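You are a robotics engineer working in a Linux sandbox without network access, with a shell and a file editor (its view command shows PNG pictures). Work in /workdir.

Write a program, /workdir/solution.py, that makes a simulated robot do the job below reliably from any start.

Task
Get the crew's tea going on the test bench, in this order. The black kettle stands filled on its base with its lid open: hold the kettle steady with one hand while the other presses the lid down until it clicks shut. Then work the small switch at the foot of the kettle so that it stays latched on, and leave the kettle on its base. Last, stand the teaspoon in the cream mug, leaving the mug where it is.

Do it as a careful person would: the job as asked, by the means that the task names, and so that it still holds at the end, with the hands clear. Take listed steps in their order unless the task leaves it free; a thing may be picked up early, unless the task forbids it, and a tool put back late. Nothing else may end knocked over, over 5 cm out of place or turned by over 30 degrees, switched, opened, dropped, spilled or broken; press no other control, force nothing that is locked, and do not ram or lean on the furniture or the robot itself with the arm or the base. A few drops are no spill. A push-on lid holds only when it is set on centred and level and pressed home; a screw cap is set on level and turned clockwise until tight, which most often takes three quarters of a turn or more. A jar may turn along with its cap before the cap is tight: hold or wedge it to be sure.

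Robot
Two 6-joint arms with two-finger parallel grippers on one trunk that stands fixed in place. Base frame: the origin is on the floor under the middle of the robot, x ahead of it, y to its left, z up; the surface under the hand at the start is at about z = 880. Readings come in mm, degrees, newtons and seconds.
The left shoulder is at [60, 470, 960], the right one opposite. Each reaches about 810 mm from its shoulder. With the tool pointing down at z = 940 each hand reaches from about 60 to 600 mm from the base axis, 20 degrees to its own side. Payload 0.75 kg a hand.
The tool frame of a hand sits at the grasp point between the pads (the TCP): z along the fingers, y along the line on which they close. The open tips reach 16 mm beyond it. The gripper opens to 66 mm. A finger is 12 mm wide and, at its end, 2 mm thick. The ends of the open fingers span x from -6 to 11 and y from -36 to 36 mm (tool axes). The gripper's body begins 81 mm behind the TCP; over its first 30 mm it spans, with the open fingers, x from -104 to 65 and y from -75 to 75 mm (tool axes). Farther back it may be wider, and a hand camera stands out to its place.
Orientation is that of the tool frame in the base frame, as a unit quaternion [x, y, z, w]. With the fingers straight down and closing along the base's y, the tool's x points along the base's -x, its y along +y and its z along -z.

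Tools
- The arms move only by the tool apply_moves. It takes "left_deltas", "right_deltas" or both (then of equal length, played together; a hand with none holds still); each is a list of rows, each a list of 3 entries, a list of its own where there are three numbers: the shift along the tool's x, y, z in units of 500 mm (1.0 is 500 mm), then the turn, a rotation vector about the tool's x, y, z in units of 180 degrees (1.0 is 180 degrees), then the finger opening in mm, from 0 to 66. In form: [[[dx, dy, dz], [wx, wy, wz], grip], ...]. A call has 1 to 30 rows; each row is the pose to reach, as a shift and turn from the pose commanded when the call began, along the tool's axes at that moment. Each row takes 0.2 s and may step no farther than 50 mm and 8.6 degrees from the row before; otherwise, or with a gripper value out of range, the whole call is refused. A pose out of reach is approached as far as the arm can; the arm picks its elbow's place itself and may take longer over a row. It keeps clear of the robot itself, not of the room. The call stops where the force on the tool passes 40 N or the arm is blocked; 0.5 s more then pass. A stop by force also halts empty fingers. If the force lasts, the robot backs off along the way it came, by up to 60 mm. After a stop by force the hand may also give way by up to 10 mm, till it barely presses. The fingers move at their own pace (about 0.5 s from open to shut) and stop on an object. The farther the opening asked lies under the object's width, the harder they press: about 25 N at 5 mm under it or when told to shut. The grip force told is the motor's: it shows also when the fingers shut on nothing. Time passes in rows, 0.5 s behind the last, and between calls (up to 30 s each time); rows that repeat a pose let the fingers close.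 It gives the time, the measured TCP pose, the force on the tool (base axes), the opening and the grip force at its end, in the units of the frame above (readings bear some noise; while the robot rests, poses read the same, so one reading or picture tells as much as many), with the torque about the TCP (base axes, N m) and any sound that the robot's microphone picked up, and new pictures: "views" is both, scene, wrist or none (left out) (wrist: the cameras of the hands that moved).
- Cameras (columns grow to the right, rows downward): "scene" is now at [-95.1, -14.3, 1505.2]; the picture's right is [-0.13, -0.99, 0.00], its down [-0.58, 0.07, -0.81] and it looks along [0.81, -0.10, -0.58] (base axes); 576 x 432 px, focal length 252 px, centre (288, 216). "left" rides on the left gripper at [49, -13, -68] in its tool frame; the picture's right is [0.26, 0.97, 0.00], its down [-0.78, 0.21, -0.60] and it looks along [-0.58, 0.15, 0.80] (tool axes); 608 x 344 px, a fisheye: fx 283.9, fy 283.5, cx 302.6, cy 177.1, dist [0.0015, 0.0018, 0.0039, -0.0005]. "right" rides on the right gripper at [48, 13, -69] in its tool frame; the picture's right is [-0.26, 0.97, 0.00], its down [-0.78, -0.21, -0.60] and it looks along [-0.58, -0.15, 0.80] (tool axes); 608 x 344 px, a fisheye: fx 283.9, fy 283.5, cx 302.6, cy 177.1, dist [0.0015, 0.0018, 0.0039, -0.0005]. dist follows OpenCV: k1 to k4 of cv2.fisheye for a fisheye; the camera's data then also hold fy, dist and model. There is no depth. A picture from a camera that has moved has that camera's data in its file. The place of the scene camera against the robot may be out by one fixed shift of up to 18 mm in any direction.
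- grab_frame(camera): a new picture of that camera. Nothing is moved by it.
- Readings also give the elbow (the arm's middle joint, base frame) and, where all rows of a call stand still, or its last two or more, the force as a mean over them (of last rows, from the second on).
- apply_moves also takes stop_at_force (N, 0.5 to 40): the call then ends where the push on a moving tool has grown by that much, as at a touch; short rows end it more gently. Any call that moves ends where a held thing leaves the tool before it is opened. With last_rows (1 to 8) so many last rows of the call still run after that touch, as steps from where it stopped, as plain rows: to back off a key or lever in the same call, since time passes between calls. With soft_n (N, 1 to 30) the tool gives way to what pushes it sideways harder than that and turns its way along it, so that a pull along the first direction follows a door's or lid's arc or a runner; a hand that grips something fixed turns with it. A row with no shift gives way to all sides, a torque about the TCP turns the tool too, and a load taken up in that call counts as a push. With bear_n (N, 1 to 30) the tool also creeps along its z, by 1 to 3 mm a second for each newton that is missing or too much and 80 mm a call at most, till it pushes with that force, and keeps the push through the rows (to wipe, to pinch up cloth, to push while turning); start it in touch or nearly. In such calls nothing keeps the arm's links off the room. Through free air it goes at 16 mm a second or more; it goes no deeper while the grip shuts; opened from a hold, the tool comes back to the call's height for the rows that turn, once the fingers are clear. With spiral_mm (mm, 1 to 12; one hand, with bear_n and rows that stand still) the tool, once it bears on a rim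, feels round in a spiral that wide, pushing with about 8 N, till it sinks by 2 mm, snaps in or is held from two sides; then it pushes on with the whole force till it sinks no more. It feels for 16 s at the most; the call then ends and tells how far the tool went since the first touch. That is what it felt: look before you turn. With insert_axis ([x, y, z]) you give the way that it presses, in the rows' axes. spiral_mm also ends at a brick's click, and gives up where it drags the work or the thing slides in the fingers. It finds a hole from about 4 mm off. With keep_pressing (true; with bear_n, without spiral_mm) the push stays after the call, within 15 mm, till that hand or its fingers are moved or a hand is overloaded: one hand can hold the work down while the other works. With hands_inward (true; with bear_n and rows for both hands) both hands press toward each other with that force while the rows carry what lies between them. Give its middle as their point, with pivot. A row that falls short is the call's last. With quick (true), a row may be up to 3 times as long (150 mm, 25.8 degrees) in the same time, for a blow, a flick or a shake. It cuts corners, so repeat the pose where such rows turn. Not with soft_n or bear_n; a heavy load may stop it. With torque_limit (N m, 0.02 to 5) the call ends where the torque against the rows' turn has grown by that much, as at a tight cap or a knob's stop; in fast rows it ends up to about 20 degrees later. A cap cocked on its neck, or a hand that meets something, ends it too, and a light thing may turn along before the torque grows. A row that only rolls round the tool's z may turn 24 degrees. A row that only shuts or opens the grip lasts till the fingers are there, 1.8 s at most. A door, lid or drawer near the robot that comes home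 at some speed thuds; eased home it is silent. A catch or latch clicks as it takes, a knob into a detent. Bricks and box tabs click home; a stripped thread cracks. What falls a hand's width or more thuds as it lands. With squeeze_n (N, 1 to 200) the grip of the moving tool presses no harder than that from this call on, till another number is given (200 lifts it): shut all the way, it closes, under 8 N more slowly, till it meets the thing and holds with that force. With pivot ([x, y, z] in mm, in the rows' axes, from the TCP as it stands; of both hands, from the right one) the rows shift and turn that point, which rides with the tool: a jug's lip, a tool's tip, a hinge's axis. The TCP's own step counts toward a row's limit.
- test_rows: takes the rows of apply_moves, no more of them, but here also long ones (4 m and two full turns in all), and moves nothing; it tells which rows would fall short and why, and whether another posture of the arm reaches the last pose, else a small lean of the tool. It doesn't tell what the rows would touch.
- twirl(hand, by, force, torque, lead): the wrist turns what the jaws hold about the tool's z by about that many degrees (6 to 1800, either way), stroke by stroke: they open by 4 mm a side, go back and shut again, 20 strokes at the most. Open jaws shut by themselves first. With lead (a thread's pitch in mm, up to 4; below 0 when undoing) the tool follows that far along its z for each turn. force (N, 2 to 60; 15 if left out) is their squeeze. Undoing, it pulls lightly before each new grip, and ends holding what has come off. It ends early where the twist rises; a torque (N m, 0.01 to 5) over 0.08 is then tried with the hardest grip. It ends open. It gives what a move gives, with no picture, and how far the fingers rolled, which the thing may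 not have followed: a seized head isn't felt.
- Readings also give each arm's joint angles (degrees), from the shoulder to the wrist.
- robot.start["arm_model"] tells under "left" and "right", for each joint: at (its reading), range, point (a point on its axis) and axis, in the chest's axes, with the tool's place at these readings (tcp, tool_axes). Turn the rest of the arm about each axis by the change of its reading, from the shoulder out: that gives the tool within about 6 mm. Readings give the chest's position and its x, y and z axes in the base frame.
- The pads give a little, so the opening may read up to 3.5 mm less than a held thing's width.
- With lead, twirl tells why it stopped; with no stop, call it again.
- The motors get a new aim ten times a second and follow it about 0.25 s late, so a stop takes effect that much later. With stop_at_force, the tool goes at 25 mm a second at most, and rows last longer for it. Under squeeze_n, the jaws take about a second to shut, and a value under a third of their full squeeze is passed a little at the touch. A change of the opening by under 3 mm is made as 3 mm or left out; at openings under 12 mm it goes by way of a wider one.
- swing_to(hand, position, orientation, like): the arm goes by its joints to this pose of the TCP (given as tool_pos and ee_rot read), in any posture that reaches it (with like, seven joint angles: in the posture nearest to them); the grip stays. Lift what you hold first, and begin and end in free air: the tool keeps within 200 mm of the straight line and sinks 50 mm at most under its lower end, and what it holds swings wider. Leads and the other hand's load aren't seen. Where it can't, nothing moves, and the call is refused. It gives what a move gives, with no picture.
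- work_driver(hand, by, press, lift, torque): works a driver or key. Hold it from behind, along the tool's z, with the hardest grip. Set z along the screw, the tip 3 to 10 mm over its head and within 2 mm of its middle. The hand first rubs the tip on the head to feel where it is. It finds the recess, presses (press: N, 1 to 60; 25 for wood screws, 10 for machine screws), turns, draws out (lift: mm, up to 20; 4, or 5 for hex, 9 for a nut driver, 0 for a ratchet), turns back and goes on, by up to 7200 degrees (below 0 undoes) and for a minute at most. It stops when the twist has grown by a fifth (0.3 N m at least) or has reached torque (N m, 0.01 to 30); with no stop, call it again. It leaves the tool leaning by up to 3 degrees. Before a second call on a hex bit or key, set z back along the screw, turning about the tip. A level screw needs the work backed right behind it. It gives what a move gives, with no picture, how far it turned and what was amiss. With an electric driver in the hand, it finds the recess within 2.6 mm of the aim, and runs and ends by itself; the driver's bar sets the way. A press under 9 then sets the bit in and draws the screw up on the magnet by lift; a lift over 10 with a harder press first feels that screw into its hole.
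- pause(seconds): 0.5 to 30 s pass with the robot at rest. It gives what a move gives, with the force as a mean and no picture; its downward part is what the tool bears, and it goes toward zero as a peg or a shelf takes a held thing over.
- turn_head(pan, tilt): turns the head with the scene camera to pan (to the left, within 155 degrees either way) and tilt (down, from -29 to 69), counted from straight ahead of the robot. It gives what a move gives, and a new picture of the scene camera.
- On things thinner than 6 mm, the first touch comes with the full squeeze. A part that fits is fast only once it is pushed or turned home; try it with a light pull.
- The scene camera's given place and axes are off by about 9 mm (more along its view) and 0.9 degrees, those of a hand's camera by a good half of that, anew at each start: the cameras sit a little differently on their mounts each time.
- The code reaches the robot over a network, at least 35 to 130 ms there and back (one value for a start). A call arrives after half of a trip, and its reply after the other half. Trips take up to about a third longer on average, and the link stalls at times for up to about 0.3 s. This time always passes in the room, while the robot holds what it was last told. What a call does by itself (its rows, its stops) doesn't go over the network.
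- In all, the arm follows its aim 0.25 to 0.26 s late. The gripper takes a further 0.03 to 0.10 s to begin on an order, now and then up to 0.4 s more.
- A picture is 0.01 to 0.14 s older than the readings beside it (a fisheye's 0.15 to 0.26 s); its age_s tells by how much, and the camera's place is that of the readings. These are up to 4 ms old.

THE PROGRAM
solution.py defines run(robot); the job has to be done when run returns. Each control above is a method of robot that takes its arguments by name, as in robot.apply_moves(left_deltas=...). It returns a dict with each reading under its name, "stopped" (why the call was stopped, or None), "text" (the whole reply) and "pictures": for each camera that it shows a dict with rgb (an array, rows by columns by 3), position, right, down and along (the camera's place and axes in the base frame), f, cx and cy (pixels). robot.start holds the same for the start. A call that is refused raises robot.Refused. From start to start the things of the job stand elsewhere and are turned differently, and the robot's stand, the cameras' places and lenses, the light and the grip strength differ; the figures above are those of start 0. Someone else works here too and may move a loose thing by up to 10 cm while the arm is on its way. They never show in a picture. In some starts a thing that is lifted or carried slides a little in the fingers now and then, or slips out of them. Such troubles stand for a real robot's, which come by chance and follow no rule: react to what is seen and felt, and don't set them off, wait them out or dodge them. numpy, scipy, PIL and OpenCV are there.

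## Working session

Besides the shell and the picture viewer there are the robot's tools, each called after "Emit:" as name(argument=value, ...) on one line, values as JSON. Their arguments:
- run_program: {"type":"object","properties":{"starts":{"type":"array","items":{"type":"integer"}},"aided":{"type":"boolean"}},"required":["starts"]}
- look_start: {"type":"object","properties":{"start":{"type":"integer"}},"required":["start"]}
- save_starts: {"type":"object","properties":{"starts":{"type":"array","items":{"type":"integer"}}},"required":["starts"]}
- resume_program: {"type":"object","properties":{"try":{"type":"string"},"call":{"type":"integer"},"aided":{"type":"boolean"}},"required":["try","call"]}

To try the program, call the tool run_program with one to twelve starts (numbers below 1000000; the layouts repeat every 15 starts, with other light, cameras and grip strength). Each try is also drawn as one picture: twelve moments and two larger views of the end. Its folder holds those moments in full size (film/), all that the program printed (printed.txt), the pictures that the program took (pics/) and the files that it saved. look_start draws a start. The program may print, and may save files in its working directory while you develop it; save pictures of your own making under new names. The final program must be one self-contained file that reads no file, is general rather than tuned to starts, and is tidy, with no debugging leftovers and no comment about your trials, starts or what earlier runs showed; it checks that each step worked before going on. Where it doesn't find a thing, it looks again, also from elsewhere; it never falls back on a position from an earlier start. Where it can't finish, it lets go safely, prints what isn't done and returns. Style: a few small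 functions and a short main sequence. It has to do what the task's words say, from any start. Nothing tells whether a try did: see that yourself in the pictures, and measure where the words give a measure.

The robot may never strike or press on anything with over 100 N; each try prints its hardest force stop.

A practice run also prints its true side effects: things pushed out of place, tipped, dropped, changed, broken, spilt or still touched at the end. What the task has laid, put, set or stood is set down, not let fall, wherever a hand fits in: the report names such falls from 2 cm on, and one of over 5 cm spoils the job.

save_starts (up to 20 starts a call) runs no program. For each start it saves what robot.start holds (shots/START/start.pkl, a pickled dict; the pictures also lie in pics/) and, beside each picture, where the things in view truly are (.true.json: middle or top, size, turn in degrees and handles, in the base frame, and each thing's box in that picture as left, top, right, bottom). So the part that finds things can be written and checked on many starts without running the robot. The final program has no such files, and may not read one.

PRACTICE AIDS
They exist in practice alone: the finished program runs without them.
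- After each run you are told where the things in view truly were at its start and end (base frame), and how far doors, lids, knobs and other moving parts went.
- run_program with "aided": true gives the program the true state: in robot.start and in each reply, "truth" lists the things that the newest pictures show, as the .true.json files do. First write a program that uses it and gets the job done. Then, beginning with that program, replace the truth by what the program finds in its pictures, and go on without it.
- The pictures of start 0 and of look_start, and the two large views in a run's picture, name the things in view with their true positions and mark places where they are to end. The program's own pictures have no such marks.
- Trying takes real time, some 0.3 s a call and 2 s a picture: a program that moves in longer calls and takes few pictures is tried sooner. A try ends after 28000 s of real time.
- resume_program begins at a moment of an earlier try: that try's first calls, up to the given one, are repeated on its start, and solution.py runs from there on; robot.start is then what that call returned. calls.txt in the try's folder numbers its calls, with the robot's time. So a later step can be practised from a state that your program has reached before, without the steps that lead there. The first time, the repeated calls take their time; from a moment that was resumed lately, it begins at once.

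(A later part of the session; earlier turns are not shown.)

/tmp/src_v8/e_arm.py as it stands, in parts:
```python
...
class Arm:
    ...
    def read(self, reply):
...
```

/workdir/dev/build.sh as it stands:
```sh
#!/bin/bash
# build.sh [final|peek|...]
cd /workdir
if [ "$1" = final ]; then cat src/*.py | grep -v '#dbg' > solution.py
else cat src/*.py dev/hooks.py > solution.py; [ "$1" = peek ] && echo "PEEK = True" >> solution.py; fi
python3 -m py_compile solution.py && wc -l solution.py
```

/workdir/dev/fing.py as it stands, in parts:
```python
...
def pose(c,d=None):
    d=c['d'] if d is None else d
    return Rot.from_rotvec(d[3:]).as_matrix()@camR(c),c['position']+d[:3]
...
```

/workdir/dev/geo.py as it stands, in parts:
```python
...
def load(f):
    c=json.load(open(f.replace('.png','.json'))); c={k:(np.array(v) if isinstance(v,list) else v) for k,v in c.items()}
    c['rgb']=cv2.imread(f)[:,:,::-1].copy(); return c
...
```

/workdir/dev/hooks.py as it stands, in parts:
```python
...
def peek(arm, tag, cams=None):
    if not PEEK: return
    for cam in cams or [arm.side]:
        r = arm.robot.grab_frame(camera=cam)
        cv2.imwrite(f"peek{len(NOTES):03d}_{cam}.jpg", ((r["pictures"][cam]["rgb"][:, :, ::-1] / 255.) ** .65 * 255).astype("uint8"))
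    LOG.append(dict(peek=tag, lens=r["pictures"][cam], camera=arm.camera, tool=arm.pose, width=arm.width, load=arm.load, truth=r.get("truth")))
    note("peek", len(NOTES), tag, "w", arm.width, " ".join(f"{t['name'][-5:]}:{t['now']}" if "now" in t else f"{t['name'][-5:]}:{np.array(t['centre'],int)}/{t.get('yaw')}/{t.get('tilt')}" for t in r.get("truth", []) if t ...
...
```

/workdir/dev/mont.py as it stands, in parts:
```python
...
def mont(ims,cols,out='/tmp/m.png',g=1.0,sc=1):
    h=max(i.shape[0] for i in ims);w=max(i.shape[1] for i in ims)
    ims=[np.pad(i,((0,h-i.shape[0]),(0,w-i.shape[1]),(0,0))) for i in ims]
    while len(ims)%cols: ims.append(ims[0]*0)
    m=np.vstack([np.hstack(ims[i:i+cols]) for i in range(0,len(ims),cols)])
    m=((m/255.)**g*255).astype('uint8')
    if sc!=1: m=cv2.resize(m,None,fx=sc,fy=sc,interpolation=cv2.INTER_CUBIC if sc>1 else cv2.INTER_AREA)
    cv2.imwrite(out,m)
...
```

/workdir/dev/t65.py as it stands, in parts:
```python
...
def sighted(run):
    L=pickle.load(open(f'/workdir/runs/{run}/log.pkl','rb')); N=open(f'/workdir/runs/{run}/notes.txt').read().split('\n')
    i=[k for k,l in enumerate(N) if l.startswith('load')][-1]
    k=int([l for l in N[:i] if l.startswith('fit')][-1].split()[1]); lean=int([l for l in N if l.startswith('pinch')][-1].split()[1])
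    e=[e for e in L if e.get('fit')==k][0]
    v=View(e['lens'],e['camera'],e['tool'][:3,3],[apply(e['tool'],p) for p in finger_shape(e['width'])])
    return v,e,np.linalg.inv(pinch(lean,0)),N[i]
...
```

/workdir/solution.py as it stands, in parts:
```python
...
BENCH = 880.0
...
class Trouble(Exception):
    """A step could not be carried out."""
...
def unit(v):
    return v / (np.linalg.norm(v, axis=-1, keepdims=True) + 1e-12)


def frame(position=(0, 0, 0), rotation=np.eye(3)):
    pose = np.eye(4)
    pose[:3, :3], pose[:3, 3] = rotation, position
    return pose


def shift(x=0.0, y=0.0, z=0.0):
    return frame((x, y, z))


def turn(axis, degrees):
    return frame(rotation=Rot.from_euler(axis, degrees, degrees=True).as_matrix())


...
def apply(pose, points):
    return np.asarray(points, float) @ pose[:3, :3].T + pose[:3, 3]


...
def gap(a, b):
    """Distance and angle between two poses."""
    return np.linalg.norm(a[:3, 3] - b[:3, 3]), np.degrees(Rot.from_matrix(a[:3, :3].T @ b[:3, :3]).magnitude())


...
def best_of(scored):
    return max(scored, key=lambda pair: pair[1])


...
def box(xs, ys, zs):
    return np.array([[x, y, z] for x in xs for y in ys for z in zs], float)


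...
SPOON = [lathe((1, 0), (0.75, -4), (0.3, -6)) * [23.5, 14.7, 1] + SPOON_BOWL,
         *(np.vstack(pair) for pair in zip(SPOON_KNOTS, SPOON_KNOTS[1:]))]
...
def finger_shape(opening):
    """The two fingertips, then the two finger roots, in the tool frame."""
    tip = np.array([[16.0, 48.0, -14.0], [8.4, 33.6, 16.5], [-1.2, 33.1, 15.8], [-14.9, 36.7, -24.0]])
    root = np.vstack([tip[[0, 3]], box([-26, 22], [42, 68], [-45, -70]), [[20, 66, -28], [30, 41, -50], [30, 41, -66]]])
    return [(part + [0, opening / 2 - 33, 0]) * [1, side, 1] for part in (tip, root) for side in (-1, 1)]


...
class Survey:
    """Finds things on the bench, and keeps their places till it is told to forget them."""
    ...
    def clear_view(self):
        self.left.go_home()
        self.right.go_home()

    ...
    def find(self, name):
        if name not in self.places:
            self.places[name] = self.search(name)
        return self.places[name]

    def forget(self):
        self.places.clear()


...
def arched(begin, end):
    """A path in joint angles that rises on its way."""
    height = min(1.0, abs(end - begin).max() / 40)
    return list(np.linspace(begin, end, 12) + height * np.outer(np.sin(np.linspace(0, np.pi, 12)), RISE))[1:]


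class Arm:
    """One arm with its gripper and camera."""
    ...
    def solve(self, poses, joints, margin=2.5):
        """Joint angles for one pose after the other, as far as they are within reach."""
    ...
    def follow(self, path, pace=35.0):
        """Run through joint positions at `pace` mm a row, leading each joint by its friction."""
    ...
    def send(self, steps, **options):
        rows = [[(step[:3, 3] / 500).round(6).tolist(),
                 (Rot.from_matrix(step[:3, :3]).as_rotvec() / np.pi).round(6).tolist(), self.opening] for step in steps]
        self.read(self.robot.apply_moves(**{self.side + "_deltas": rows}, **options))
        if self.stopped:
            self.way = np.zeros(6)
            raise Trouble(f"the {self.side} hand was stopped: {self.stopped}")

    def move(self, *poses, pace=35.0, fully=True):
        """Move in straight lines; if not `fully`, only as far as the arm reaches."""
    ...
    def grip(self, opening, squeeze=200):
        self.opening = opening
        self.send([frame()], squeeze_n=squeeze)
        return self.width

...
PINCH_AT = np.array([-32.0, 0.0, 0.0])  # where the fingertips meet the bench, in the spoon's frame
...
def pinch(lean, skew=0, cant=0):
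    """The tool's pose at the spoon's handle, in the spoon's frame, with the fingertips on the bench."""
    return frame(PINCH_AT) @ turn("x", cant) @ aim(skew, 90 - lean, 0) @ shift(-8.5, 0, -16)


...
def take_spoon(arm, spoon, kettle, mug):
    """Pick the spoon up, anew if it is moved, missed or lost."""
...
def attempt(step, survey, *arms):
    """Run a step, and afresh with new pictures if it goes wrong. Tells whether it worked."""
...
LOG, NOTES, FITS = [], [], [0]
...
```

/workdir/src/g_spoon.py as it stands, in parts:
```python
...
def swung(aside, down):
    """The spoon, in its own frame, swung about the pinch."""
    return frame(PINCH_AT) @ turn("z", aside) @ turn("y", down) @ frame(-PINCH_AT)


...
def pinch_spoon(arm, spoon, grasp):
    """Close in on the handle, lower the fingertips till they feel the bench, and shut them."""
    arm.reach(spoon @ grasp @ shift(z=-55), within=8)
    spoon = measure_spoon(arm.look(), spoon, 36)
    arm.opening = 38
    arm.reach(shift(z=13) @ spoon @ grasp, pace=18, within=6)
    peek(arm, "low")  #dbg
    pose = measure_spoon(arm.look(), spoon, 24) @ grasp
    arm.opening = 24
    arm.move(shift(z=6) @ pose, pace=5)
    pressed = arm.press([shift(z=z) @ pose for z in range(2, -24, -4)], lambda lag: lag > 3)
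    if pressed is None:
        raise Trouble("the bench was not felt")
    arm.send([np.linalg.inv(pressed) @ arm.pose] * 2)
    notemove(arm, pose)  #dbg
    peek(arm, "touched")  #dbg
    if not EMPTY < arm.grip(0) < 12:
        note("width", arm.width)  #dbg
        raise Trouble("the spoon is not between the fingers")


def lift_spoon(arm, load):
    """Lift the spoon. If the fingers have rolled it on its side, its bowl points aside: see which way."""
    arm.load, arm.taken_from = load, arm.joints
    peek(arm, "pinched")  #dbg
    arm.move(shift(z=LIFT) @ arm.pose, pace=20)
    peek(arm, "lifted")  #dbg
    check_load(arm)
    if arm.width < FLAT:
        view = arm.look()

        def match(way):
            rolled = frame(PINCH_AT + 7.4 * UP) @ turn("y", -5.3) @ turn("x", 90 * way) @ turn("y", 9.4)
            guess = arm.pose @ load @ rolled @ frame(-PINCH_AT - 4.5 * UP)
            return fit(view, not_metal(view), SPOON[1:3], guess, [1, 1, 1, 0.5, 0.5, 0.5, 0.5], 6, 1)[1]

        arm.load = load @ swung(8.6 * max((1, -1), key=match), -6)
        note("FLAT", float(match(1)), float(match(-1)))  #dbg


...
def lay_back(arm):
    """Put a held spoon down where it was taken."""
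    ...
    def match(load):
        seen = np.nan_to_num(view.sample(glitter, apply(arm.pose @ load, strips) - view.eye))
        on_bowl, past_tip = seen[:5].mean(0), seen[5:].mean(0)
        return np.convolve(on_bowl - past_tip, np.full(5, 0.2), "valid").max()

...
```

```bash
cd /workdir; cat > dev/crowd.py <<'E'

def dense(part):
    return np.vstack([np.linspace(a,b,6) for i,a in enumerate(part) for b in part[i+1:]])
BODY=box(np.linspace(-104,65,12),np.linspace(-75,75,11),[-81,-110])
def true_clear(P,kettle,mug):
    h=P[:,2]-BENCH; q=apply(np.linalg.inv(mug),P); r=np.hypot(q[:,0],q[:,1])
    c=np.maximum(r-39,h-95).min()
    c=min(c,np.max([abs(q[:,0]-55)-21,abs(q[:,1])-6,h-82],0).min())
    k=apply(np.linalg.inv(kettle),P); r=np.hypot(k[:,0],k[:,1])
    ck=min(np.maximum(r-90,h-25).min(),np.maximum(r-(80-h*.1),h-230).min(),np.max([abs(k[:,0])-11,abs(k[:,1]+100)-38,h-208,50-h],0).min())
    return min(c,ck)
F24=np.vstack([dense(p) for p in finger_shape(24)]+[BODY])
def truth(robot):
    T={t["name"]:t for t in robot.turn_head(pan=-8,tilt=46)["truth"]}
    k=T['kettle']['centre']; kettle=shift(k[0],k[1]+31,BENCH)
    m=T['mug']; h=unit(np.array(m['handles'][0][:2])-m['centre'][:2]); mug=shift(*(np.array(m['centre'][:2])-19*h),BENCH)@turn('z',np.degrees(np.arctan2(h[1],h[0])))
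    return kettle,mug
Survey.SPOTTERS["kettle"]=Survey.SPOTTERS["open kettle"]
def _run(robot):
    left, right = Arm(robot, "left"), Arm(robot, "right")
    survey = Survey(robot, left, right); arm=right
    rng=np.random.default_rng(int(abs(robot.start["pictures"]["scene"]["position"][0]) * 1000))
    origin=survey.find("spoon")
    for k in range(ROUNDS+1):
        survey.clear_view(); kettle,mug=truth(robot); survey.forget(); n0=len(NOTES)
        def take(survey,arm):
            take_spoon(arm,survey.find("spoon"),survey.find("kettle"),survey.find("mug"))
        ok=attempt(take,survey,arm)
        used=[s[6:] for s in NOTES[n0:] if s.startswith("pinch") and "cost" not in s]
        if not ok: print(k,"FAILED",used); return
        w=arm.width; q=arm.joints
        arm.follow(arched(arm.joints,arm.home)); k2,m2=truth(robot)
        print(k,used,"w",w,"mug moved",round(gap(mug,m2)[0]),"kettle",round(gap(kettle,k2)[0]))
        kettle,mug=k2,m2
        if k==ROUNDS: break
        for _ in range(3000):
            a=rng.uniform(0,6.28); d=80*np.sqrt(rng.uniform())
            s=shift(d*np.cos(a),d*np.sin(a))@origin@turn('z',rng.uniform(-50,50))
            if true_clear(apply(s,np.vstack(SPOON)[::7]),kettle,mug)<8: continue
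            if max(true_clear(apply(s@pinch(l),F24),kettle,mug) for l in (0,10,20,30,37))>6: continue
            opts=[s@frame(PINCH_AT)@turn("x",c)@frame(-PINCH_AT)@np.linalg.inv(arm.load) for c in (14,-14,24,-24)]
            opts=[shift(z=9)@p for p in opts if true_clear(apply(shift(z=9)@p,F24),kettle,mug)>8]
            paths=[(p,arm.solve([p@shift(z=-130),p],q,8)) for p in opts]; paths=[x for x in paths if len(x[1])==2]
            if paths: break
        else:
            print("no place"); break
        p,path=paths[0]
        try:
            arm.follow(arched(arm.joints,path[0])); arm.move(p,pace=14); arm.grip(22)
        except Trouble as t: print("laying:",t)
        arm.load=None; arm.move(arm.pose@shift(z=-100),fully=False)
    print("stand",attempt(stand_spoon,survey,arm))
ROUNDS=5
E
dev/build.sh; cat dev/crowd.py >> solution.py; python3 -m py_compile solution.py && echo ok
```

```text
1091 solution.py
ok
```

Emit:
run_program(starts=[9,4,14,10], aided=true)

```text
start 9: the program ran to its end; ended at 325 s after 156 calls; force stops 0; side effects: none; picture: runs/049_start9/film.png
truly, at the start (base frame, mm): kettle middle [370.0, 119.0, 994.0], turned -90.0 degrees; kettle lid middle [371.0, 97.0, 1152.0], turned to 81.7 degrees (shut 0.0, open 82.0); kettle switch middle [273.0, 95.0, 918.0], turned to 0.0 degrees (shut 0.0, open 14.0); teaspoon middle [244.0, -134.0, 887.0], turned 86.0 degrees; mug middle [387.0, -189.0, 927.0], turned -28.0 degrees; heat gun trigger middle [528.0, 494.0, 907.0], slid to -0.0 (shut 0.0, open 4.0); heat gun middle [549.0, 464.0, 908.0], turned -90.0 degrees; lid middle [610.0, -580.0, 1023.0], turned -90.0 degrees; chain link middle [564.0, -381.0, 890.0], turned to 0.0 degrees (shut -50.0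, open 50.0); chain link middle [567.0, -365.0, 890.0], turned to -0.0 degrees (shut -50.0, open 50.0); brake fluid bottle middle [610.0, -580.0, 954.0], turned -90.0 degrees; tool battery pack middle [580.0, 340.0, 911.0], turned -86.0 degrees; chain offcut middle [572.0, -342.0, 890.0], turned -101.0 degrees; workshop rag middle [500.0, -690.0, 883.0], its own corners [[420.0, -629.0, 881.0], [420.0, -635.0, 883.0], [423.0, -635.0, 884.0], [427.0, -630.0, 886.0]], 27% lying open; chain link middle [576.0, -319.0, 890.0], turned to -0.0 degrees (shut -50.0, open 50.0); kettle base middle [370.0, 150.0, 891.0], turned -90.0 degrees
truly, at the end (base frame, mm): kettle middle [370.0, 119.0, 994.0], turned -90.0 degrees; kettle lid middle [371.0, 97.0, 1152.0], turned to 81.7 degrees (shut 0.0, open 82.0); kettle switch middle [273.0, 95.0, 918.0], turned to 0.0 degrees (shut 0.0, open 14.0); teaspoon middle [369.0, -158.0, 951.0], turned -82.0 degrees; mug middle [387.0, -188.0, 927.0], turned -28.0 degrees; chain link middle [564.0, -381.0, 890.0], turned to 0.0 degrees (shut -50.0, open 50.0); chain offcut middle [572.0, -342.0, 890.0], turned -101.0 degrees; chain link middle [576.0, -319.0, 890.0], turned to -0.0 degrees (shut -50.0, open 50.0); fairing fastener middle [540.0, -214.0, 886.0], turned -62.0 degrees; chain link middle [635.0, -319.0, 890.0], turned to 0.0 degrees (shut -50.0, open 50.0); chain offcut middle [639.0, -342.0, 890.0], turned -81.0 degrees; fairing fastener middle [600.0, -202.0, 886.0], turned -76.0 degrees; chain link middle [645.0, -381.0, 890.0], turned to -0.0 degrees (shut -50.0, open 50.0); heat gun trigger middle [528.0, 494.0, 907.0], slid to -0.0 (shut 0.0, open 4.0); lid middle [610.0, -580.0, 1023.0], turned -90.0 degrees; heat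 gun middle [549.0, 464.0, 908.0], turned -90.0 degrees
truly, parts that move: kettle lid turns from 0 (shut) to 82 (open) degrees: 81.7 at the start, 81.7 to 81.7 on the way, 81.7 at the end; kettle switch turns from 0 (shut) to 14 (open) degrees: 0 at the start, 0 to 0 on the way, 0 at the end; heat gun trigger slides from 0 (shut) to 4 (open) mm: -0 at the start, -0 to -0 on the way, -0 at the end; chain link turns from -50 (shut) to 50 (open) degrees: 0 at the start, 0 to 0 on the way, 0 at the end; chain link turns from -50 (shut) to 50 (open) degrees: -0 at the start, -0 to -0 on the way, -0 at the end; chain link turns from -50 (shut) to 50 (open) degrees: -0 at the start, -0 to -0 on the way, -0 at the end; chain link turns from -50 (shut) to 50 (open) degrees: -0 at the start, -0 to -0 on the way, -0 at the end; chain link turns from -50 (shut) to 50 (open) degrees: 0 at the start, 0 to 0 on the way, 0 at the end
0 ['10 0 0'] w 6.4 mug moved 0 kettle 0
1 ['0 0 -14'] w 6.4 mug moved 0 kettle 0
2 ['0 0 -14'] w 6.4 mug moved 0 kettle 0
3 ['10 0 -14'] w 6.8 mug moved 0 kettle 0
4 ['0 0 -14'] w 6.4 mug moved 0 kettle 0
5 ['0 0 -14'] w 6.4 mug moved 0 kettle 0
stand True

start 4: the program ran to its end; ended at 393 s after 202 calls; force stops 0; side effects: none; picture: runs/049_start4/film.png
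truly, at the start (base frame, mm): kettle middle [370.0, 69.0, 994.0], turned -90.0 degrees; kettle lid middle [371.0, 47.0, 1152.0], turned to 81.7 degrees (shut 0.0, open 82.0); kettle switch middle [273.0, 45.0, 918.0], turned to 0.0 degrees (shut 0.0, open 14.0); teaspoon middle [310.0, -215.0, 887.0], turned -70.0 degrees; mug middle [411.0, -138.0, 927.0], turned -95.0 degrees; heat gun trigger middle [528.0, 444.0, 907.0], slid to -0.0 (shut 0.0, open 4.0); heat gun middle [549.0, 414.0, 908.0], turned -90.0 degrees; lid middle [610.0, -630.0, 1023.0], turned -90.0 degrees; chain link middle [564.0, -431.0, 890.0], turned to 0.0 degrees (shut -50.0, open 50.0); chain link middle [567.0, -415.0, 890.0], turned to -0.0 degrees (shut -50.0, open 50.0); chain offcut middle [572.0, -392.0, 890.0], turned -101.0 degrees; chain link middle [576.0, -369.0, 890.0], turned to -0.0 degrees (shut -50.0, open 50.0); piston middle [510.0, 700.0, 902.0], turned -90.0 degrees; brake fluid bottle middle [610.0, -630.0, 954.0], turned -90.0 degrees; tool battery pack middle [580.0, 290.0, 911.0], turned -86.0 degrees; fairing fastener middle [540.0, -264.0, 886.0], turned -62.0 degrees
truly, at the end (base frame, mm): kettle middle [370.0, 69.0, 994.0], turned -90.0 degrees; kettle lid middle [371.0, 47.0, 1152.0], turned to 81.7 degrees (shut 0.0, open 82.0); kettle switch middle [273.0, 45.0, 918.0], turned to 0.0 degrees (shut 0.0, open 14.0); teaspoon middle [433.0, -101.0, 952.0], turned -125.0 degrees; mug middle [411.0, -131.0, 927.0], turned -95.0 degrees; fairing fastener middle [540.0, -264.0, 886.0], turned -62.0 degrees; fairing fastener middle [600.0, -252.0, 886.0], turned -76.0 degrees; heat gun trigger middle [528.0, 444.0, 907.0], slid to -0.0 (shut 0.0, open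 4.0); ride height shim middle [495.0, -40.0, 883.0], turned -90.0 degrees; chain link middle [576.0, -369.0, 890.0], turned to -0.0 degrees (shut -50.0, open 50.0); heat gun middle [549.0, 414.0, 908.0], turned -90.0 degrees; used brake pad middle [571.0, -80.0, 883.0], turned -102.0 degrees; chain offcut middle [572.0, -392.0, 890.0], turned -101.0 degrees; chain link middle [567.0, -415.0, 890.0], turned to -0.0 degrees (shut -50.0, open 50.0); chain link middle [564.0, -431.0, 890.0], turned to 0.0 degrees (shut -50.0, open 50.0); fairing fastener middle [660.0, -240.0, 886.0], turned -90.0 degrees
truly, parts that move: kettle lid turns from 0 (shut) to 82 (open) degrees: 81.7 at the start, 81.7 to 81.7 on the way, 81.7 at the end; kettle switch turns from 0 (shut) to 14 (open) degrees: 0 at the start, 0 to 0 on the way, 0 at the end; heat gun trigger slides from 0 (shut) to 4 (open) mm: -0 at the start, -0 to -0 on the way, -0 at the end; chain link turns from -50 (shut) to 50 (open) degrees: 0 at the start, 0 to 0 on the way, 0 at the end; chain link turns from -50 (shut) to 50 (open) degrees: -0 at the start, -0 to -0 on the way, -0 at the end; chain link turns from -50 (shut) to 50 (open) degrees: -0 at the start, -0 to -0 on the way, -0 at the end; chain link turns from -50 (shut) to 50 (open) degrees: -0 at the start, -0 to -0 on the way, -0 at the end; chain link turns from -50 (shut) to 50 (open) degrees: -0 at the start, -0 to -0 on the way, -0 at the end
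0 ['0 0 0'] w 6.4 mug moved 0 kettle 0
1 ['0 0 14'] w 6.4 mug moved 0 kettle 0
2 ['0 0 14'] w 1.6 mug moved 0 kettle 0
3 ['0 0 14'] w 6.2 mug moved 0 kettle 0
4 ['0 0 0'] w 6.4 mug moved 0 kettle 0
5 ['0 0 14'] w 1.6 mug moved 0 kettle 0
the spoon does not show in the mug
stand True

start 14: the program ran to its end; ended at 345 s after 186 calls; force stops 0; side effects: none; picture: runs/049_start14/film.png
truly, at the start (base frame, mm): kettle middle [370.0, 69.0, 994.0], turned -90.0 degrees; kettle lid middle [371.0, 47.0, 1152.0], turned to 81.7 degrees (shut 0.0, open 82.0); kettle switch middle [273.0, 45.0, 918.0], turned to 0.0 degrees (shut 0.0, open 14.0); teaspoon middle [386.0, -124.0, 887.0], turned 92.0 degrees; mug middle [365.0, -278.0, 927.0], turned 69.0 degrees; heat gun trigger middle [528.0, 444.0, 907.0], slid to -0.0 (shut 0.0, open 4.0); heat gun middle [549.0, 414.0, 908.0], turned -90.0 degrees; lid middle [610.0, -630.0, 1023.0], turned -90.0 degrees; chain link middle [564.0, -431.0, 890.0], turned to 0.0 degrees (shut -50.0, open 50.0); chain link middle [567.0, -415.0, 890.0], turned to -0.0 degrees (shut -50.0, open 50.0); chain offcut middle [572.0, -392.0, 890.0], turned -101.0 degrees; chain link middle [576.0, -369.0, 890.0], turned to -0.0 degrees (shut -50.0, open 50.0); piston middle [510.0, 700.0, 902.0], turned -90.0 degrees; brake fluid bottle middle [610.0, -630.0, 954.0], turned -90.0 degrees; tool battery pack middle [580.0, 290.0, 911.0], turned -86.0 degrees; fairing fastener middle [540.0, -264.0, 886.0], turned -62.0 degrees
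truly, at the end (base frame, mm): kettle middle [370.0, 69.0, 994.0], turned -90.0 degrees; kettle lid middle [371.0, 47.0, 1152.0], turned to 81.7 degrees (shut 0.0, open 82.0); kettle switch middle [273.0, 45.0, 918.0], turned to 0.0 degrees (shut 0.0, open 14.0); teaspoon middle [369.0, -279.0, 949.0], turned -107.0 degrees; mug middle [367.0, -278.0, 927.0], turned 68.0 degrees; chain link middle [564.0, -431.0, 890.0], turned to 0.0 degrees (shut -50.0, open 50.0); chain link middle [576.0, -369.0, 890.0], turned to -0.0 degrees (shut -50.0, open 50.0); heat gun trigger middle [528.0, 444.0, 907.0], slid to -0.0 (shut 0.0, open 4.0); fairing fastener middle [540.0, -264.0, 886.0], turned -62.0 degrees; heat gun middle [549.0, 414.0, 908.0], turned -90.0 degrees; lid middle [610.0, -630.0, 1023.0], turned -90.0 degrees; brake fluid bottle middle [610.0, -630.0, 954.0], turned -90.0 degrees; chain offcut middle [639.0, -392.0, 890.0], turned -81.0 degrees; chain link middle [642.0, -415.0, 890.0], turned to 0.0 degrees (shut -50.0, open 50.0); sample cup middle [640.0, -530.0, 903.0], turned -90.0 degrees; chain link middle [645.0, -431.0, 890.0], turned to -0.0 degrees (shut -50.0, open 50.0)
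truly, parts that move: kettle lid turns from 0 (shut) to 82 (open) degrees: 81.7 at the start, 81.7 to 81.7 on the way, 81.7 at the end; kettle switch turns from 0 (shut) to 14 (open) degrees: 0 at the start, 0 to 0 on the way, 0 at the end; heat gun trigger slides from 0 (shut) to 4 (open) mm: -0 at the start, -0 to -0 on the way, -0 at the end; chain link turns from -50 (shut) to 50 (open) degrees: 0 at the start, 0 to 0 on the way, 0 at the end; chain link turns from -50 (shut) to 50 (open) degrees: -0 at the start, -0 to -0 on the way, -0 at the end; chain link turns from -50 (shut) to 50 (open) degrees: -0 at the start, -0 to -0 on the way, -0 at the end; chain link turns from -50 (shut) to 50 (open) degrees: 0 at the start, 0 to 0 on the way, 0 at the end; rivet press lever turns from 0 (shut) to 80 (open) degrees: -0 at the start, -0 to -0 on the way, -0 at the end
0 ['10 0 0'] w 6.7 mug moved 0 kettle 0
1 ['10 0 0'] w 6.5 mug moved 0 kettle 0
2 ['20 0 14'] w 1.2 mug moved 0 kettle 0
3 ['20 0 0'] w 1.4 mug moved 0 kettle 0
4 ['10 0 0'] w 6.7 mug moved 0 kettle 0
5 ['0 0 0'] w 6.2 mug moved 0 kettle 0
stand True

start 10: the program ran to its end; ended at 310 s after 159 calls; force stops 0; side effects: none; picture: runs/049_start10/film.png
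truly, at the start (base frame, mm): kettle middle [370.0, 69.0, 994.0], turned -90.0 degrees; kettle lid middle [371.0, 47.0, 1152.0], turned to 81.7 degrees (shut 0.0, open 82.0); kettle switch middle [273.0, 45.0, 918.0], turned to 0.0 degrees (shut 0.0, open 14.0); teaspoon middle [309.0, -88.0, 887.0], turned 1.0 degrees; mug middle [391.0, -272.0, 927.0], turned -77.0 degrees; heat gun trigger middle [528.0, 444.0, 907.0], slid to -0.0 (shut 0.0, open 4.0); heat gun middle [549.0, 414.0, 908.0], turned -90.0 degrees; lid middle [610.0, -630.0, 1023.0], turned -90.0 degrees; chain link middle [564.0, -431.0, 890.0], turned to 0.0 degrees (shut -50.0, open 50.0); chain link middle [567.0, -415.0, 890.0], turned to -0.0 degrees (shut -50.0, open 50.0); chain offcut middle [572.0, -392.0, 890.0], turned -101.0 degrees; chain link middle [576.0, -369.0, 890.0], turned to -0.0 degrees (shut -50.0, open 50.0); piston middle [510.0, 700.0, 902.0], turned -90.0 degrees; brake fluid bottle middle [610.0, -630.0, 954.0], turned -90.0 degrees; fairing fastener middle [540.0, -264.0, 886.0], turned -62.0 degrees; tool battery pack middle [580.0, 290.0, 911.0], turned -86.0 degrees
truly, at the end (base frame, mm): kettle middle [370.0, 69.0, 994.0], turned -90.0 degrees; kettle lid middle [371.0, 47.0, 1152.0], turned to 81.7 degrees (shut 0.0, open 82.0); kettle switch middle [273.0, 45.0, 918.0], turned to 0.0 degrees (shut 0.0, open 14.0); teaspoon middle [210.0, 12.0, 882.0], turned 39.0 degrees; mug middle [391.0, -272.0, 927.0], turned -77.0 degrees; heat gun trigger middle [528.0, 444.0, 907.0], slid to -0.0 (shut 0.0, open 4.0); heat gun middle [549.0, 414.0, 908.0], turned -90.0 degrees; lid middle [610.0, -630.0, 1023.0], turned -90.0 degrees; chain link middle [564.0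, -431.0, 890.0], turned to 0.0 degrees (shut -50.0, open 50.0); chain link middle [567.0, -415.0, 890.0], turned to -0.0 degrees (shut -50.0, open 50.0); chain offcut middle [572.0, -392.0, 890.0], turned -101.0 degrees; chain link middle [576.0, -369.0, 890.0], turned to -0.0 degrees (shut -50.0, open 50.0); piston middle [510.0, 700.0, 902.0], turned -90.0 degrees; brake fluid bottle middle [610.0, -630.0, 954.0], turned -90.0 degrees; tool battery pack middle [580.0, 290.0, 911.0], turned -86.0 degrees; fairing fastener middle [540.0, -264.0, 886.0], turned -62.0 degrees
truly, parts that move: kettle lid turns from 0 (shut) to 82 (open) degrees: 81.7 at the start, 81.7 to 81.7 on the way, 81.7 at the end; kettle switch turns from 0 (shut) to 14 (open) degrees: 0 at the start, 0 to 0 on the way, 0 at the end; heat gun trigger slides from 0 (shut) to 4 (open) mm: -0 at the start, -0 to -0 on the way, -0 at the end; chain link turns from -50 (shut) to 50 (open) degrees: 0 at the start, 0 to 0 on the way, 0 at the end; chain link turns from -50 (shut) to 50 (open) degrees: -0 at the start, -0 to -0 on the way, -0 at the end; chain link turns from -50 (shut) to 50 (open) degrees: -0 at the start, -0 to -0 on the way, -0 at the end; chain link turns from -50 (shut) to 50 (open) degrees: 0 at the start, 0 to 0 on the way, 0 at the end
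0 ['37 0 0'] w 7.0 mug moved 0 kettle 0
the right hand was stopped: stopped in row 11 (right hand): the held thing left the tool; the commanded pose is now the measured one
1 ['37 0 14', '37 0 14'] w 1.7 mug moved 0 kettle 0
2 ['37 0 14'] w 6.8 mug moved 0 kettle 0
3 ['37 0 0'] w 6.5 mug moved 0 kettle 0
the right hand was stopped: stopped in row 13 (right hand): the held thing left the tool; the commanded pose is now the measured one
the hand's camera does not show the spoon
the spoon was not found
4 FAILED ['20 0 14', '20 0 14']
```

```bash
cd /workdir; cp /tmp/final_v8.py solution.py; grep -v 'mv l' runs/049_start4/notes.txt | cut -c1-140 | awk '/FLAT/{n++} n>=2' | head -32; echo; tail -22 runs/049_start10/notes.txt | cut -c1-140; ls runs/049_start10/pics/*.png | tail -14 | xargs -n1 basename | tr '\n' ' '; ls runs/049_start4/pics/*.png | tail -24 | xargs -n1 basename | tr '\n' ' '; cat dev/mont.py
```

```text
FLAT 0.00 0.23
standing plans [(105, 75), (106, 90), (108, 105), (115, 120)]
fit 19 r [ 412.8 -119.8  870.1] [-0.3  0.7  0.6] moved at tcp [-24.6   2.6  -8.4] 1.00
   mv r t 306.10 [ 337.6 -235.6 1059.4] err [0.1 0.1 1.5] 0.20 f [14.4  0.7  1.5] w 1.60 q [ 15. -18. 130.  71.  55.  82.]
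fit 20 r [ 409.2 -125.7  875.3] [-0.1  0.1  0.6] moved at tcp [-4.3 -6.3  5.5] 1.00
   mv r t 308.40 [ 411.8 -127.  1102.1] err [ 1.1 -1.4 -1.4] 0.40 f [-13.1  -6.6  -0.9] w 1.60 q [ 26.   2. 115. 104.  51.  52.]
below 193 0.93
   mv r t 312.50 [ 411.  -122.5  989.1] err [ 0.3  3.1 10.6] 1.50 f [ 0.2 -1.8 14.4] w 1.60 q [ 27.  16. 122. 121.  61.  26.]
   mv r t 316.00 [ 390.8 -193.3 1035.7] err [ -3.5   3.  -10.9] 2.30 f [12.7  6.8 -4.5] w 29.60 q [ 16.   2. 130. 107.  64.  37.]
fit 21 r [ 400.7 -114.5  873.4] [1.1 0.8 0.6] moved at tcp [-6.5  8.  -3.1] 0.95
shows 0.08
TROUBLE the spoon does not show in the mug
   mv r t 320.10 [ 365.5 -289.5 1047.4] err [-1.   0.3  1.7] 0.20 f [15.1  1.9 -3.7] w 65.60 q [ -3.  -5. 136.  93.  78.  41.]
   mv r t 321.90 [ 366.  -291.  1148.8] err [ 0.5 -1.5 -1.2] 0.50 f [  1.2   0.  -10.2] w 65.60 q [ -3. -16. 125.  88.  77.  63.]
survey kettle [393.4 101.8 881.5] 0 0.93
survey mug [ 441.1 -115.6  881.2] 0 0.93
survey spoon [ 596. -290.  880.] 140 0.43
survey spoon [ 592. -292.  880.] 140 0.41
survey spoon [ 590. -280.  880.] 140 0.38
survey spoon [ 590. -286.  880.] 140 0.39
survey spoon [384. -88. 880.] 52 0.55
pinch cost 556
pinch 37 0 0
  rough 0.44 [ 356.1 -106.5  880. ]
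fit 22 r [369.8 -85.7 882.6] [ 1.1 -0.6 52.6] moved at tcp [-11.3  -3.6   0. ] 0.67
  end -4
   mv r t 358.70 [ 326.5 -142.9  941.5] err [ 0.3 -0.  -0.3] 0.10 f [ -7.4 -10.1   0.4] w 65.60 q [ 50.  -2. 124.   4.  21.  -6.]
fit 23 r [364.4 -88.1 881.2] [ 0.5 -0.2 51.7] moved at tcp [-3.9  0.9  0.7] 0.68
  end -1
   mv r t 360.60 [ 342.6 -115.6  910.2] err [ 0.4  0.6 -0.7] 0.50 f [ -7.9 -11.9   2.3] w 37.60 q [ 51.   7. 121.  -0.  16.  -1.]
fit 24 r [364.2 -87.2 880.8] [-0.4  0.1 51.8] moved at tcp [0.4 1.8 1. ] 0.54
  end 0

fit 18 r [326.7 -80.5 879.1] [  1.4   1.2 -35.5] moved at tcp [-3.1 -1.5 -0.2] 0.81
  end 1
   mv r t 252.70 [301.1 -68.1 903.6] err [ 0.1 -0.5  0.2] 0.30 f [2.  2.9 6.2] w 23.90 q [ 68.  22.  94. -27.  59. 119.]
   mv r t 253.90 [301.2 -67.7 903.1] err [ 0.2 -0.1  3.7] 0.30 f [-1.7  0.3 13.1] w 24.70 q [ 69.  22.  94. -27.  58. 120.]
   mv r t 254.90 [301.1 -67.5 903.1] err [0.1 0.1 5.7] 0.60 f [ 0.5 -1.5  7.6] w 24.20 q [ 69.  22.  95. -28.  58. 120.]
  !! right 259.60 None stopped in row 13 (right hand): the held thing left the tool; the commanded pose is now the measured one
AGAIN the right hand was stopped: stopped in row 13 (right hand): the held thing left the tool; the commanded pose is now the measured one
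   mv r t 262.10 [ 258.7  -64.3 1002.6] err [ 0.  -1.6 -4.2] 0.50 f [ 6.1 16.7  3.2] w 38.00 q [ 74.  14.  86. -24.  75. 117.]
pinch cost 141
pinch 20 0 14
  rough 0.13 [ 359.5 -173.   880. ]
TROUBLE the hand's camera does not show the spoon
   mv r t 268.20 [ 190.8  -49.8 1122.1] err [-1.1 -0.5  0.9] 0.30 f [ -0.2 -18.8 -10.6] w 66.00 q [ 83.  14.  63. -24.  99. 116.]
   mv r t 269.40 [ 190.3  -49.  1149.2] err [-0.5  0.8 -0.8] 0.20 f [ -0.5 -19.8 -14. ] w 66.00 q [ 83.  16.  54. -25. 105. 113.]
survey spoon [ 588. -268.  880.] 136 0.39
survey spoon [222.  14. 880.] 40 0.38
survey spoon [ 544. -210.  880.] -64 0.38
survey spoon [ 532. -214.  880.] -48 0.36
survey spoon [ 626. -258.  880.] -176 0.24
survey spoon [ 200. -114.  880.] -88 0.37
survey spoon [ 568. -224.  880.] -72 0.36
TROUBLE the spoon was not found
143_scene.png 146_scene.png 149_scene.png 152_right.png 154_right.png 156_right.png 166_right.png 171_scene.png 172_scene.png 173_scene.png 174_scene.png 176_right.png 179_right.png 183_right.png 166_right.png 168_right.png 170_right.png 178_right.png 180_scene.png 182_right.png 184_right.png 186_right.png 192_right.png 196_scene.png 197_scene.png 198_scene.png 199_scene.png 200_scene.png 201_scene.png 203_right.png 206_right.png 208_right.png 211_right.png 218_right.png 221_right.png 224_right.png 226_right.png 231_right.png import sys,cv2,numpy as np
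def mont(ims,cols,out='/tmp/m.png',g=1.0,sc=1):
    h=max(i.shape[0] for i in ims);w=max(i.shape[1] for i in ims)
    ims=[np.pad(i,((0,h-i.shape[0]),(0,w-i.shape[1]),(0,0))) for i in ims]
    while len(ims)%cols: ims.append(ims[0]*0)
    m=np.vstack([np.hstack(ims[i:i+cols]) for i in range(0,len(ims),cols)])
    m=((m/255.)**g*255).astype('uint8')
    if sc!=1: m=cv2.resize(m,None,fx=sc,fy=sc,interpolation=cv2.INTER_CUBIC if sc>1 else cv2.INTER_AREA)
    cv2.imwrite(out,m)
if __name__=='__main__':
    mont([cv2.imread(f) for f in sys.argv[4:]],int(sys.argv[1]),g=float(sys.argv[2]),sc=float(sys.argv[3]))
```

```bash
cd /workdir; P=runs/049_start4/pics; Q=runs/049_start10/pics; python3 dev/mont.py 3 0.75 0.85 $P/178_right.png $P/182_right.png $P/186_right.png $P/192_right.png $P/196_scene.png $P/203_right.png $Q/166_right.png $Q/172_scene.png $Q/174_scene.png
```

```text
(no output)
```

View /tmp/m.png

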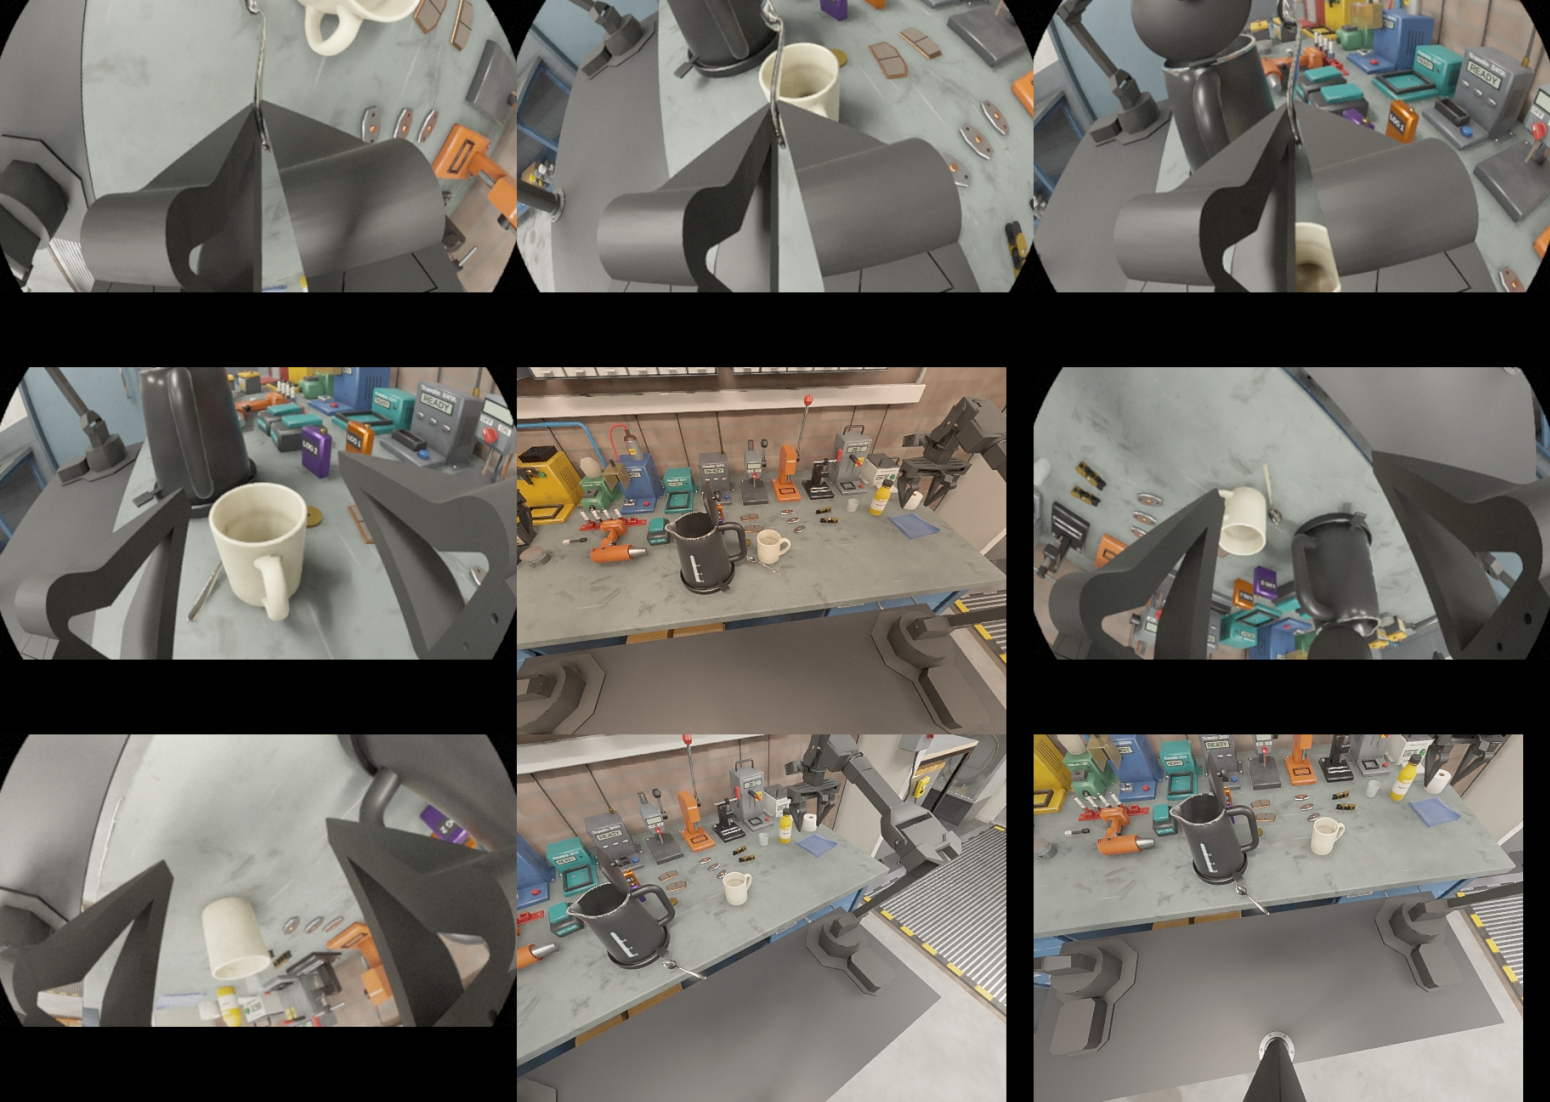

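```bash
cd /workdir; grep -H FLAT runs/0[2-4]*/notes.txt | sed 's/runs.//;s/.notes.txt//' | tr '\n' ';'; echo; cat > dev/t69.py <<'E'
from du import *
ims=[]
for d in sorted(glob.glob('/workdir/runs/0[34]*_start*')):
    try: N=open(d+'/notes.txt').read().split('\n'); L=pickle.load(open(d+'/log.pkl','rb'))
    except Exception: continue
    F=[(i,l) for i,l in enumerate(N) if l.startswith('FLAT')]
    if not F: continue
    calls=[l.split() for l in open(d+'/calls.txt') if l[0].isdigit()]
    grabs=[float(c[1]) for c in calls if c[-1]=='grab_frame']
    pics=[f for f in sorted(glob.glob(d+'/pics/*.png')) if 'scene' not in f and '/000_' not in f]
    if len(grabs)!=len(pics): print(d,'mismatch',len(grabs),len(pics)); continue
    for i,l in F:
        t=float([x for x in N[:i] if 'mv r' in x][-1].split()[3]); ang=[x for x in N[:i] if x.startswith('pinch') and 'cost' not in x][-1]
        f=pics[[k for k,g in enumerate(grabs) if g>=t-.05][0]]
        im=cv2.resize(cv2.imread(f)[:200,250:360],None,fx=2,fy=2,interpolation=cv2.INTER_CUBIC)
        cv2.putText(im,d.split('/')[-1].replace('start','')+ang[5:],(2,380),0,.55,(0,255,255),2); cv2.putText(im,l[5:],(2,396),0,.55,(0,255,255),2); ims.append(im); print(f,ang,l)
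mont(ims,7,g=.8)
E
cd dev; python3 t69.py
```

```text
049_start10:FLAT 0.40 0.90;049_start14:FLAT 0.45 0.88;049_start14:FLAT 0.56 0.35;049_start4:FLAT 0.51 0.86;049_start4:FLAT 0.00 0.23;049_start4:FLAT 0.58 0.34;
/workdir/runs/049_start10/pics/068_right.png pinch 37 0 14 FLAT 0.40 0.90
/workdir/runs/049_start14/pics/104_right.png pinch 20 0 14 FLAT 0.45 0.88
/workdir/runs/049_start14/pics/137_right.png pinch 20 0 0 FLAT 0.56 0.35
/workdir/runs/049_start4/pics/087_right.png pinch 0 0 14 FLAT 0.51 0.86
/workdir/runs/049_start4/pics/178_right.png pinch 0 0 14 FLAT 0.00 0.23
/workdir/runs/049_start4/pics/218_right.png pinch 37 0 0 FLAT 0.58 0.34
```

View /tmp/m.png

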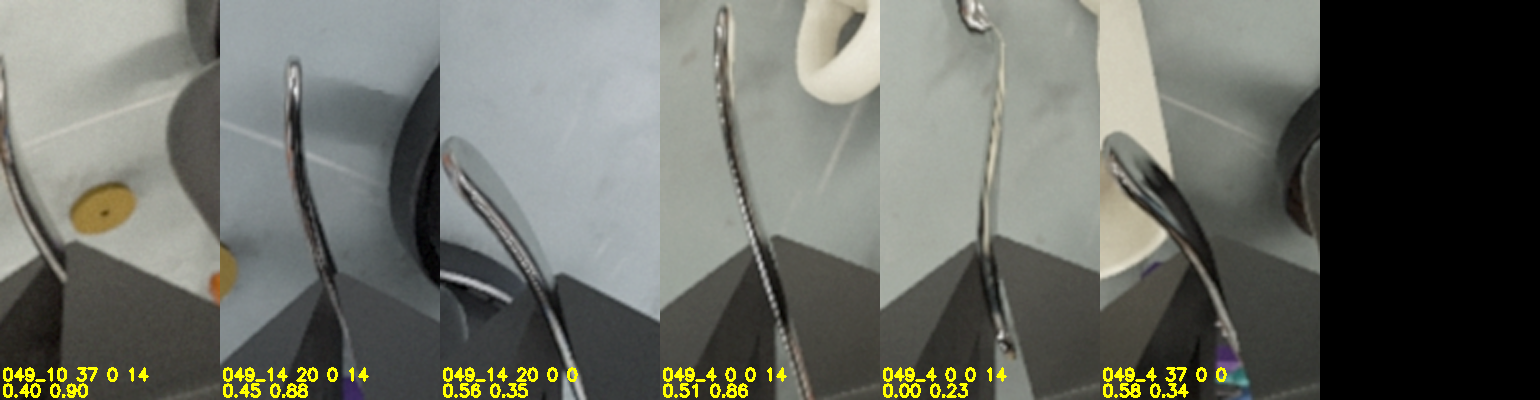

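```bash
cd /workdir; python3 - <<'E'
p='src/g_spoon.py'; s=open(p).read()
old='''    arm.send([np.linalg.inv(pressed) @ arm.pose] * 2)
'''
new='''    sink = shift(z=-11 * abs(pose[2, 1]))  # of a canted hand, the lower fingertip rises as it shuts
    arm.send([np.linalg.inv(pressed) @ sink @ arm.pose] * 2)
'''
assert old in s; s=s.replace(old,new)
old='''        arm.load = load @ swung(8.6 * max((1, -1), key=match), -6)
'''
new='''        way, score = best_of((way, match(way)) for way in (1, -1))
        if score < 0.4:
            lay_back(arm)
            raise Trouble("the spoon has swung round in the fingers")
        arm.load = load @ swung(8.6 * way, -6)
'''
assert old in s; s=s.replace(old,new)
open(p,'w').write(s)
E
sed -n '/^def lay_back/,/^def check_load/p' src/g_spoon.py; dev/build.sh; cat dev/crowd.py >> solution.py; python3 -m py_compile solution.py && echo ok
```

```text
def lay_back(arm):
    """Put a held spoon down where it was taken."""
    if arm.load is not None:
        place = arm.chain(arm.taken_from)[0]
        arm.follow(arched(arm.joints, arm.nearest(shift(z=LIFT) @ place, arm.taken_from, 1)[0]))
        arm.move(shift(z=6) @ place, pace=14)
        arm.grip(34)
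        arm.load = None


def check_load(arm):
1096 solution.py
ok
```

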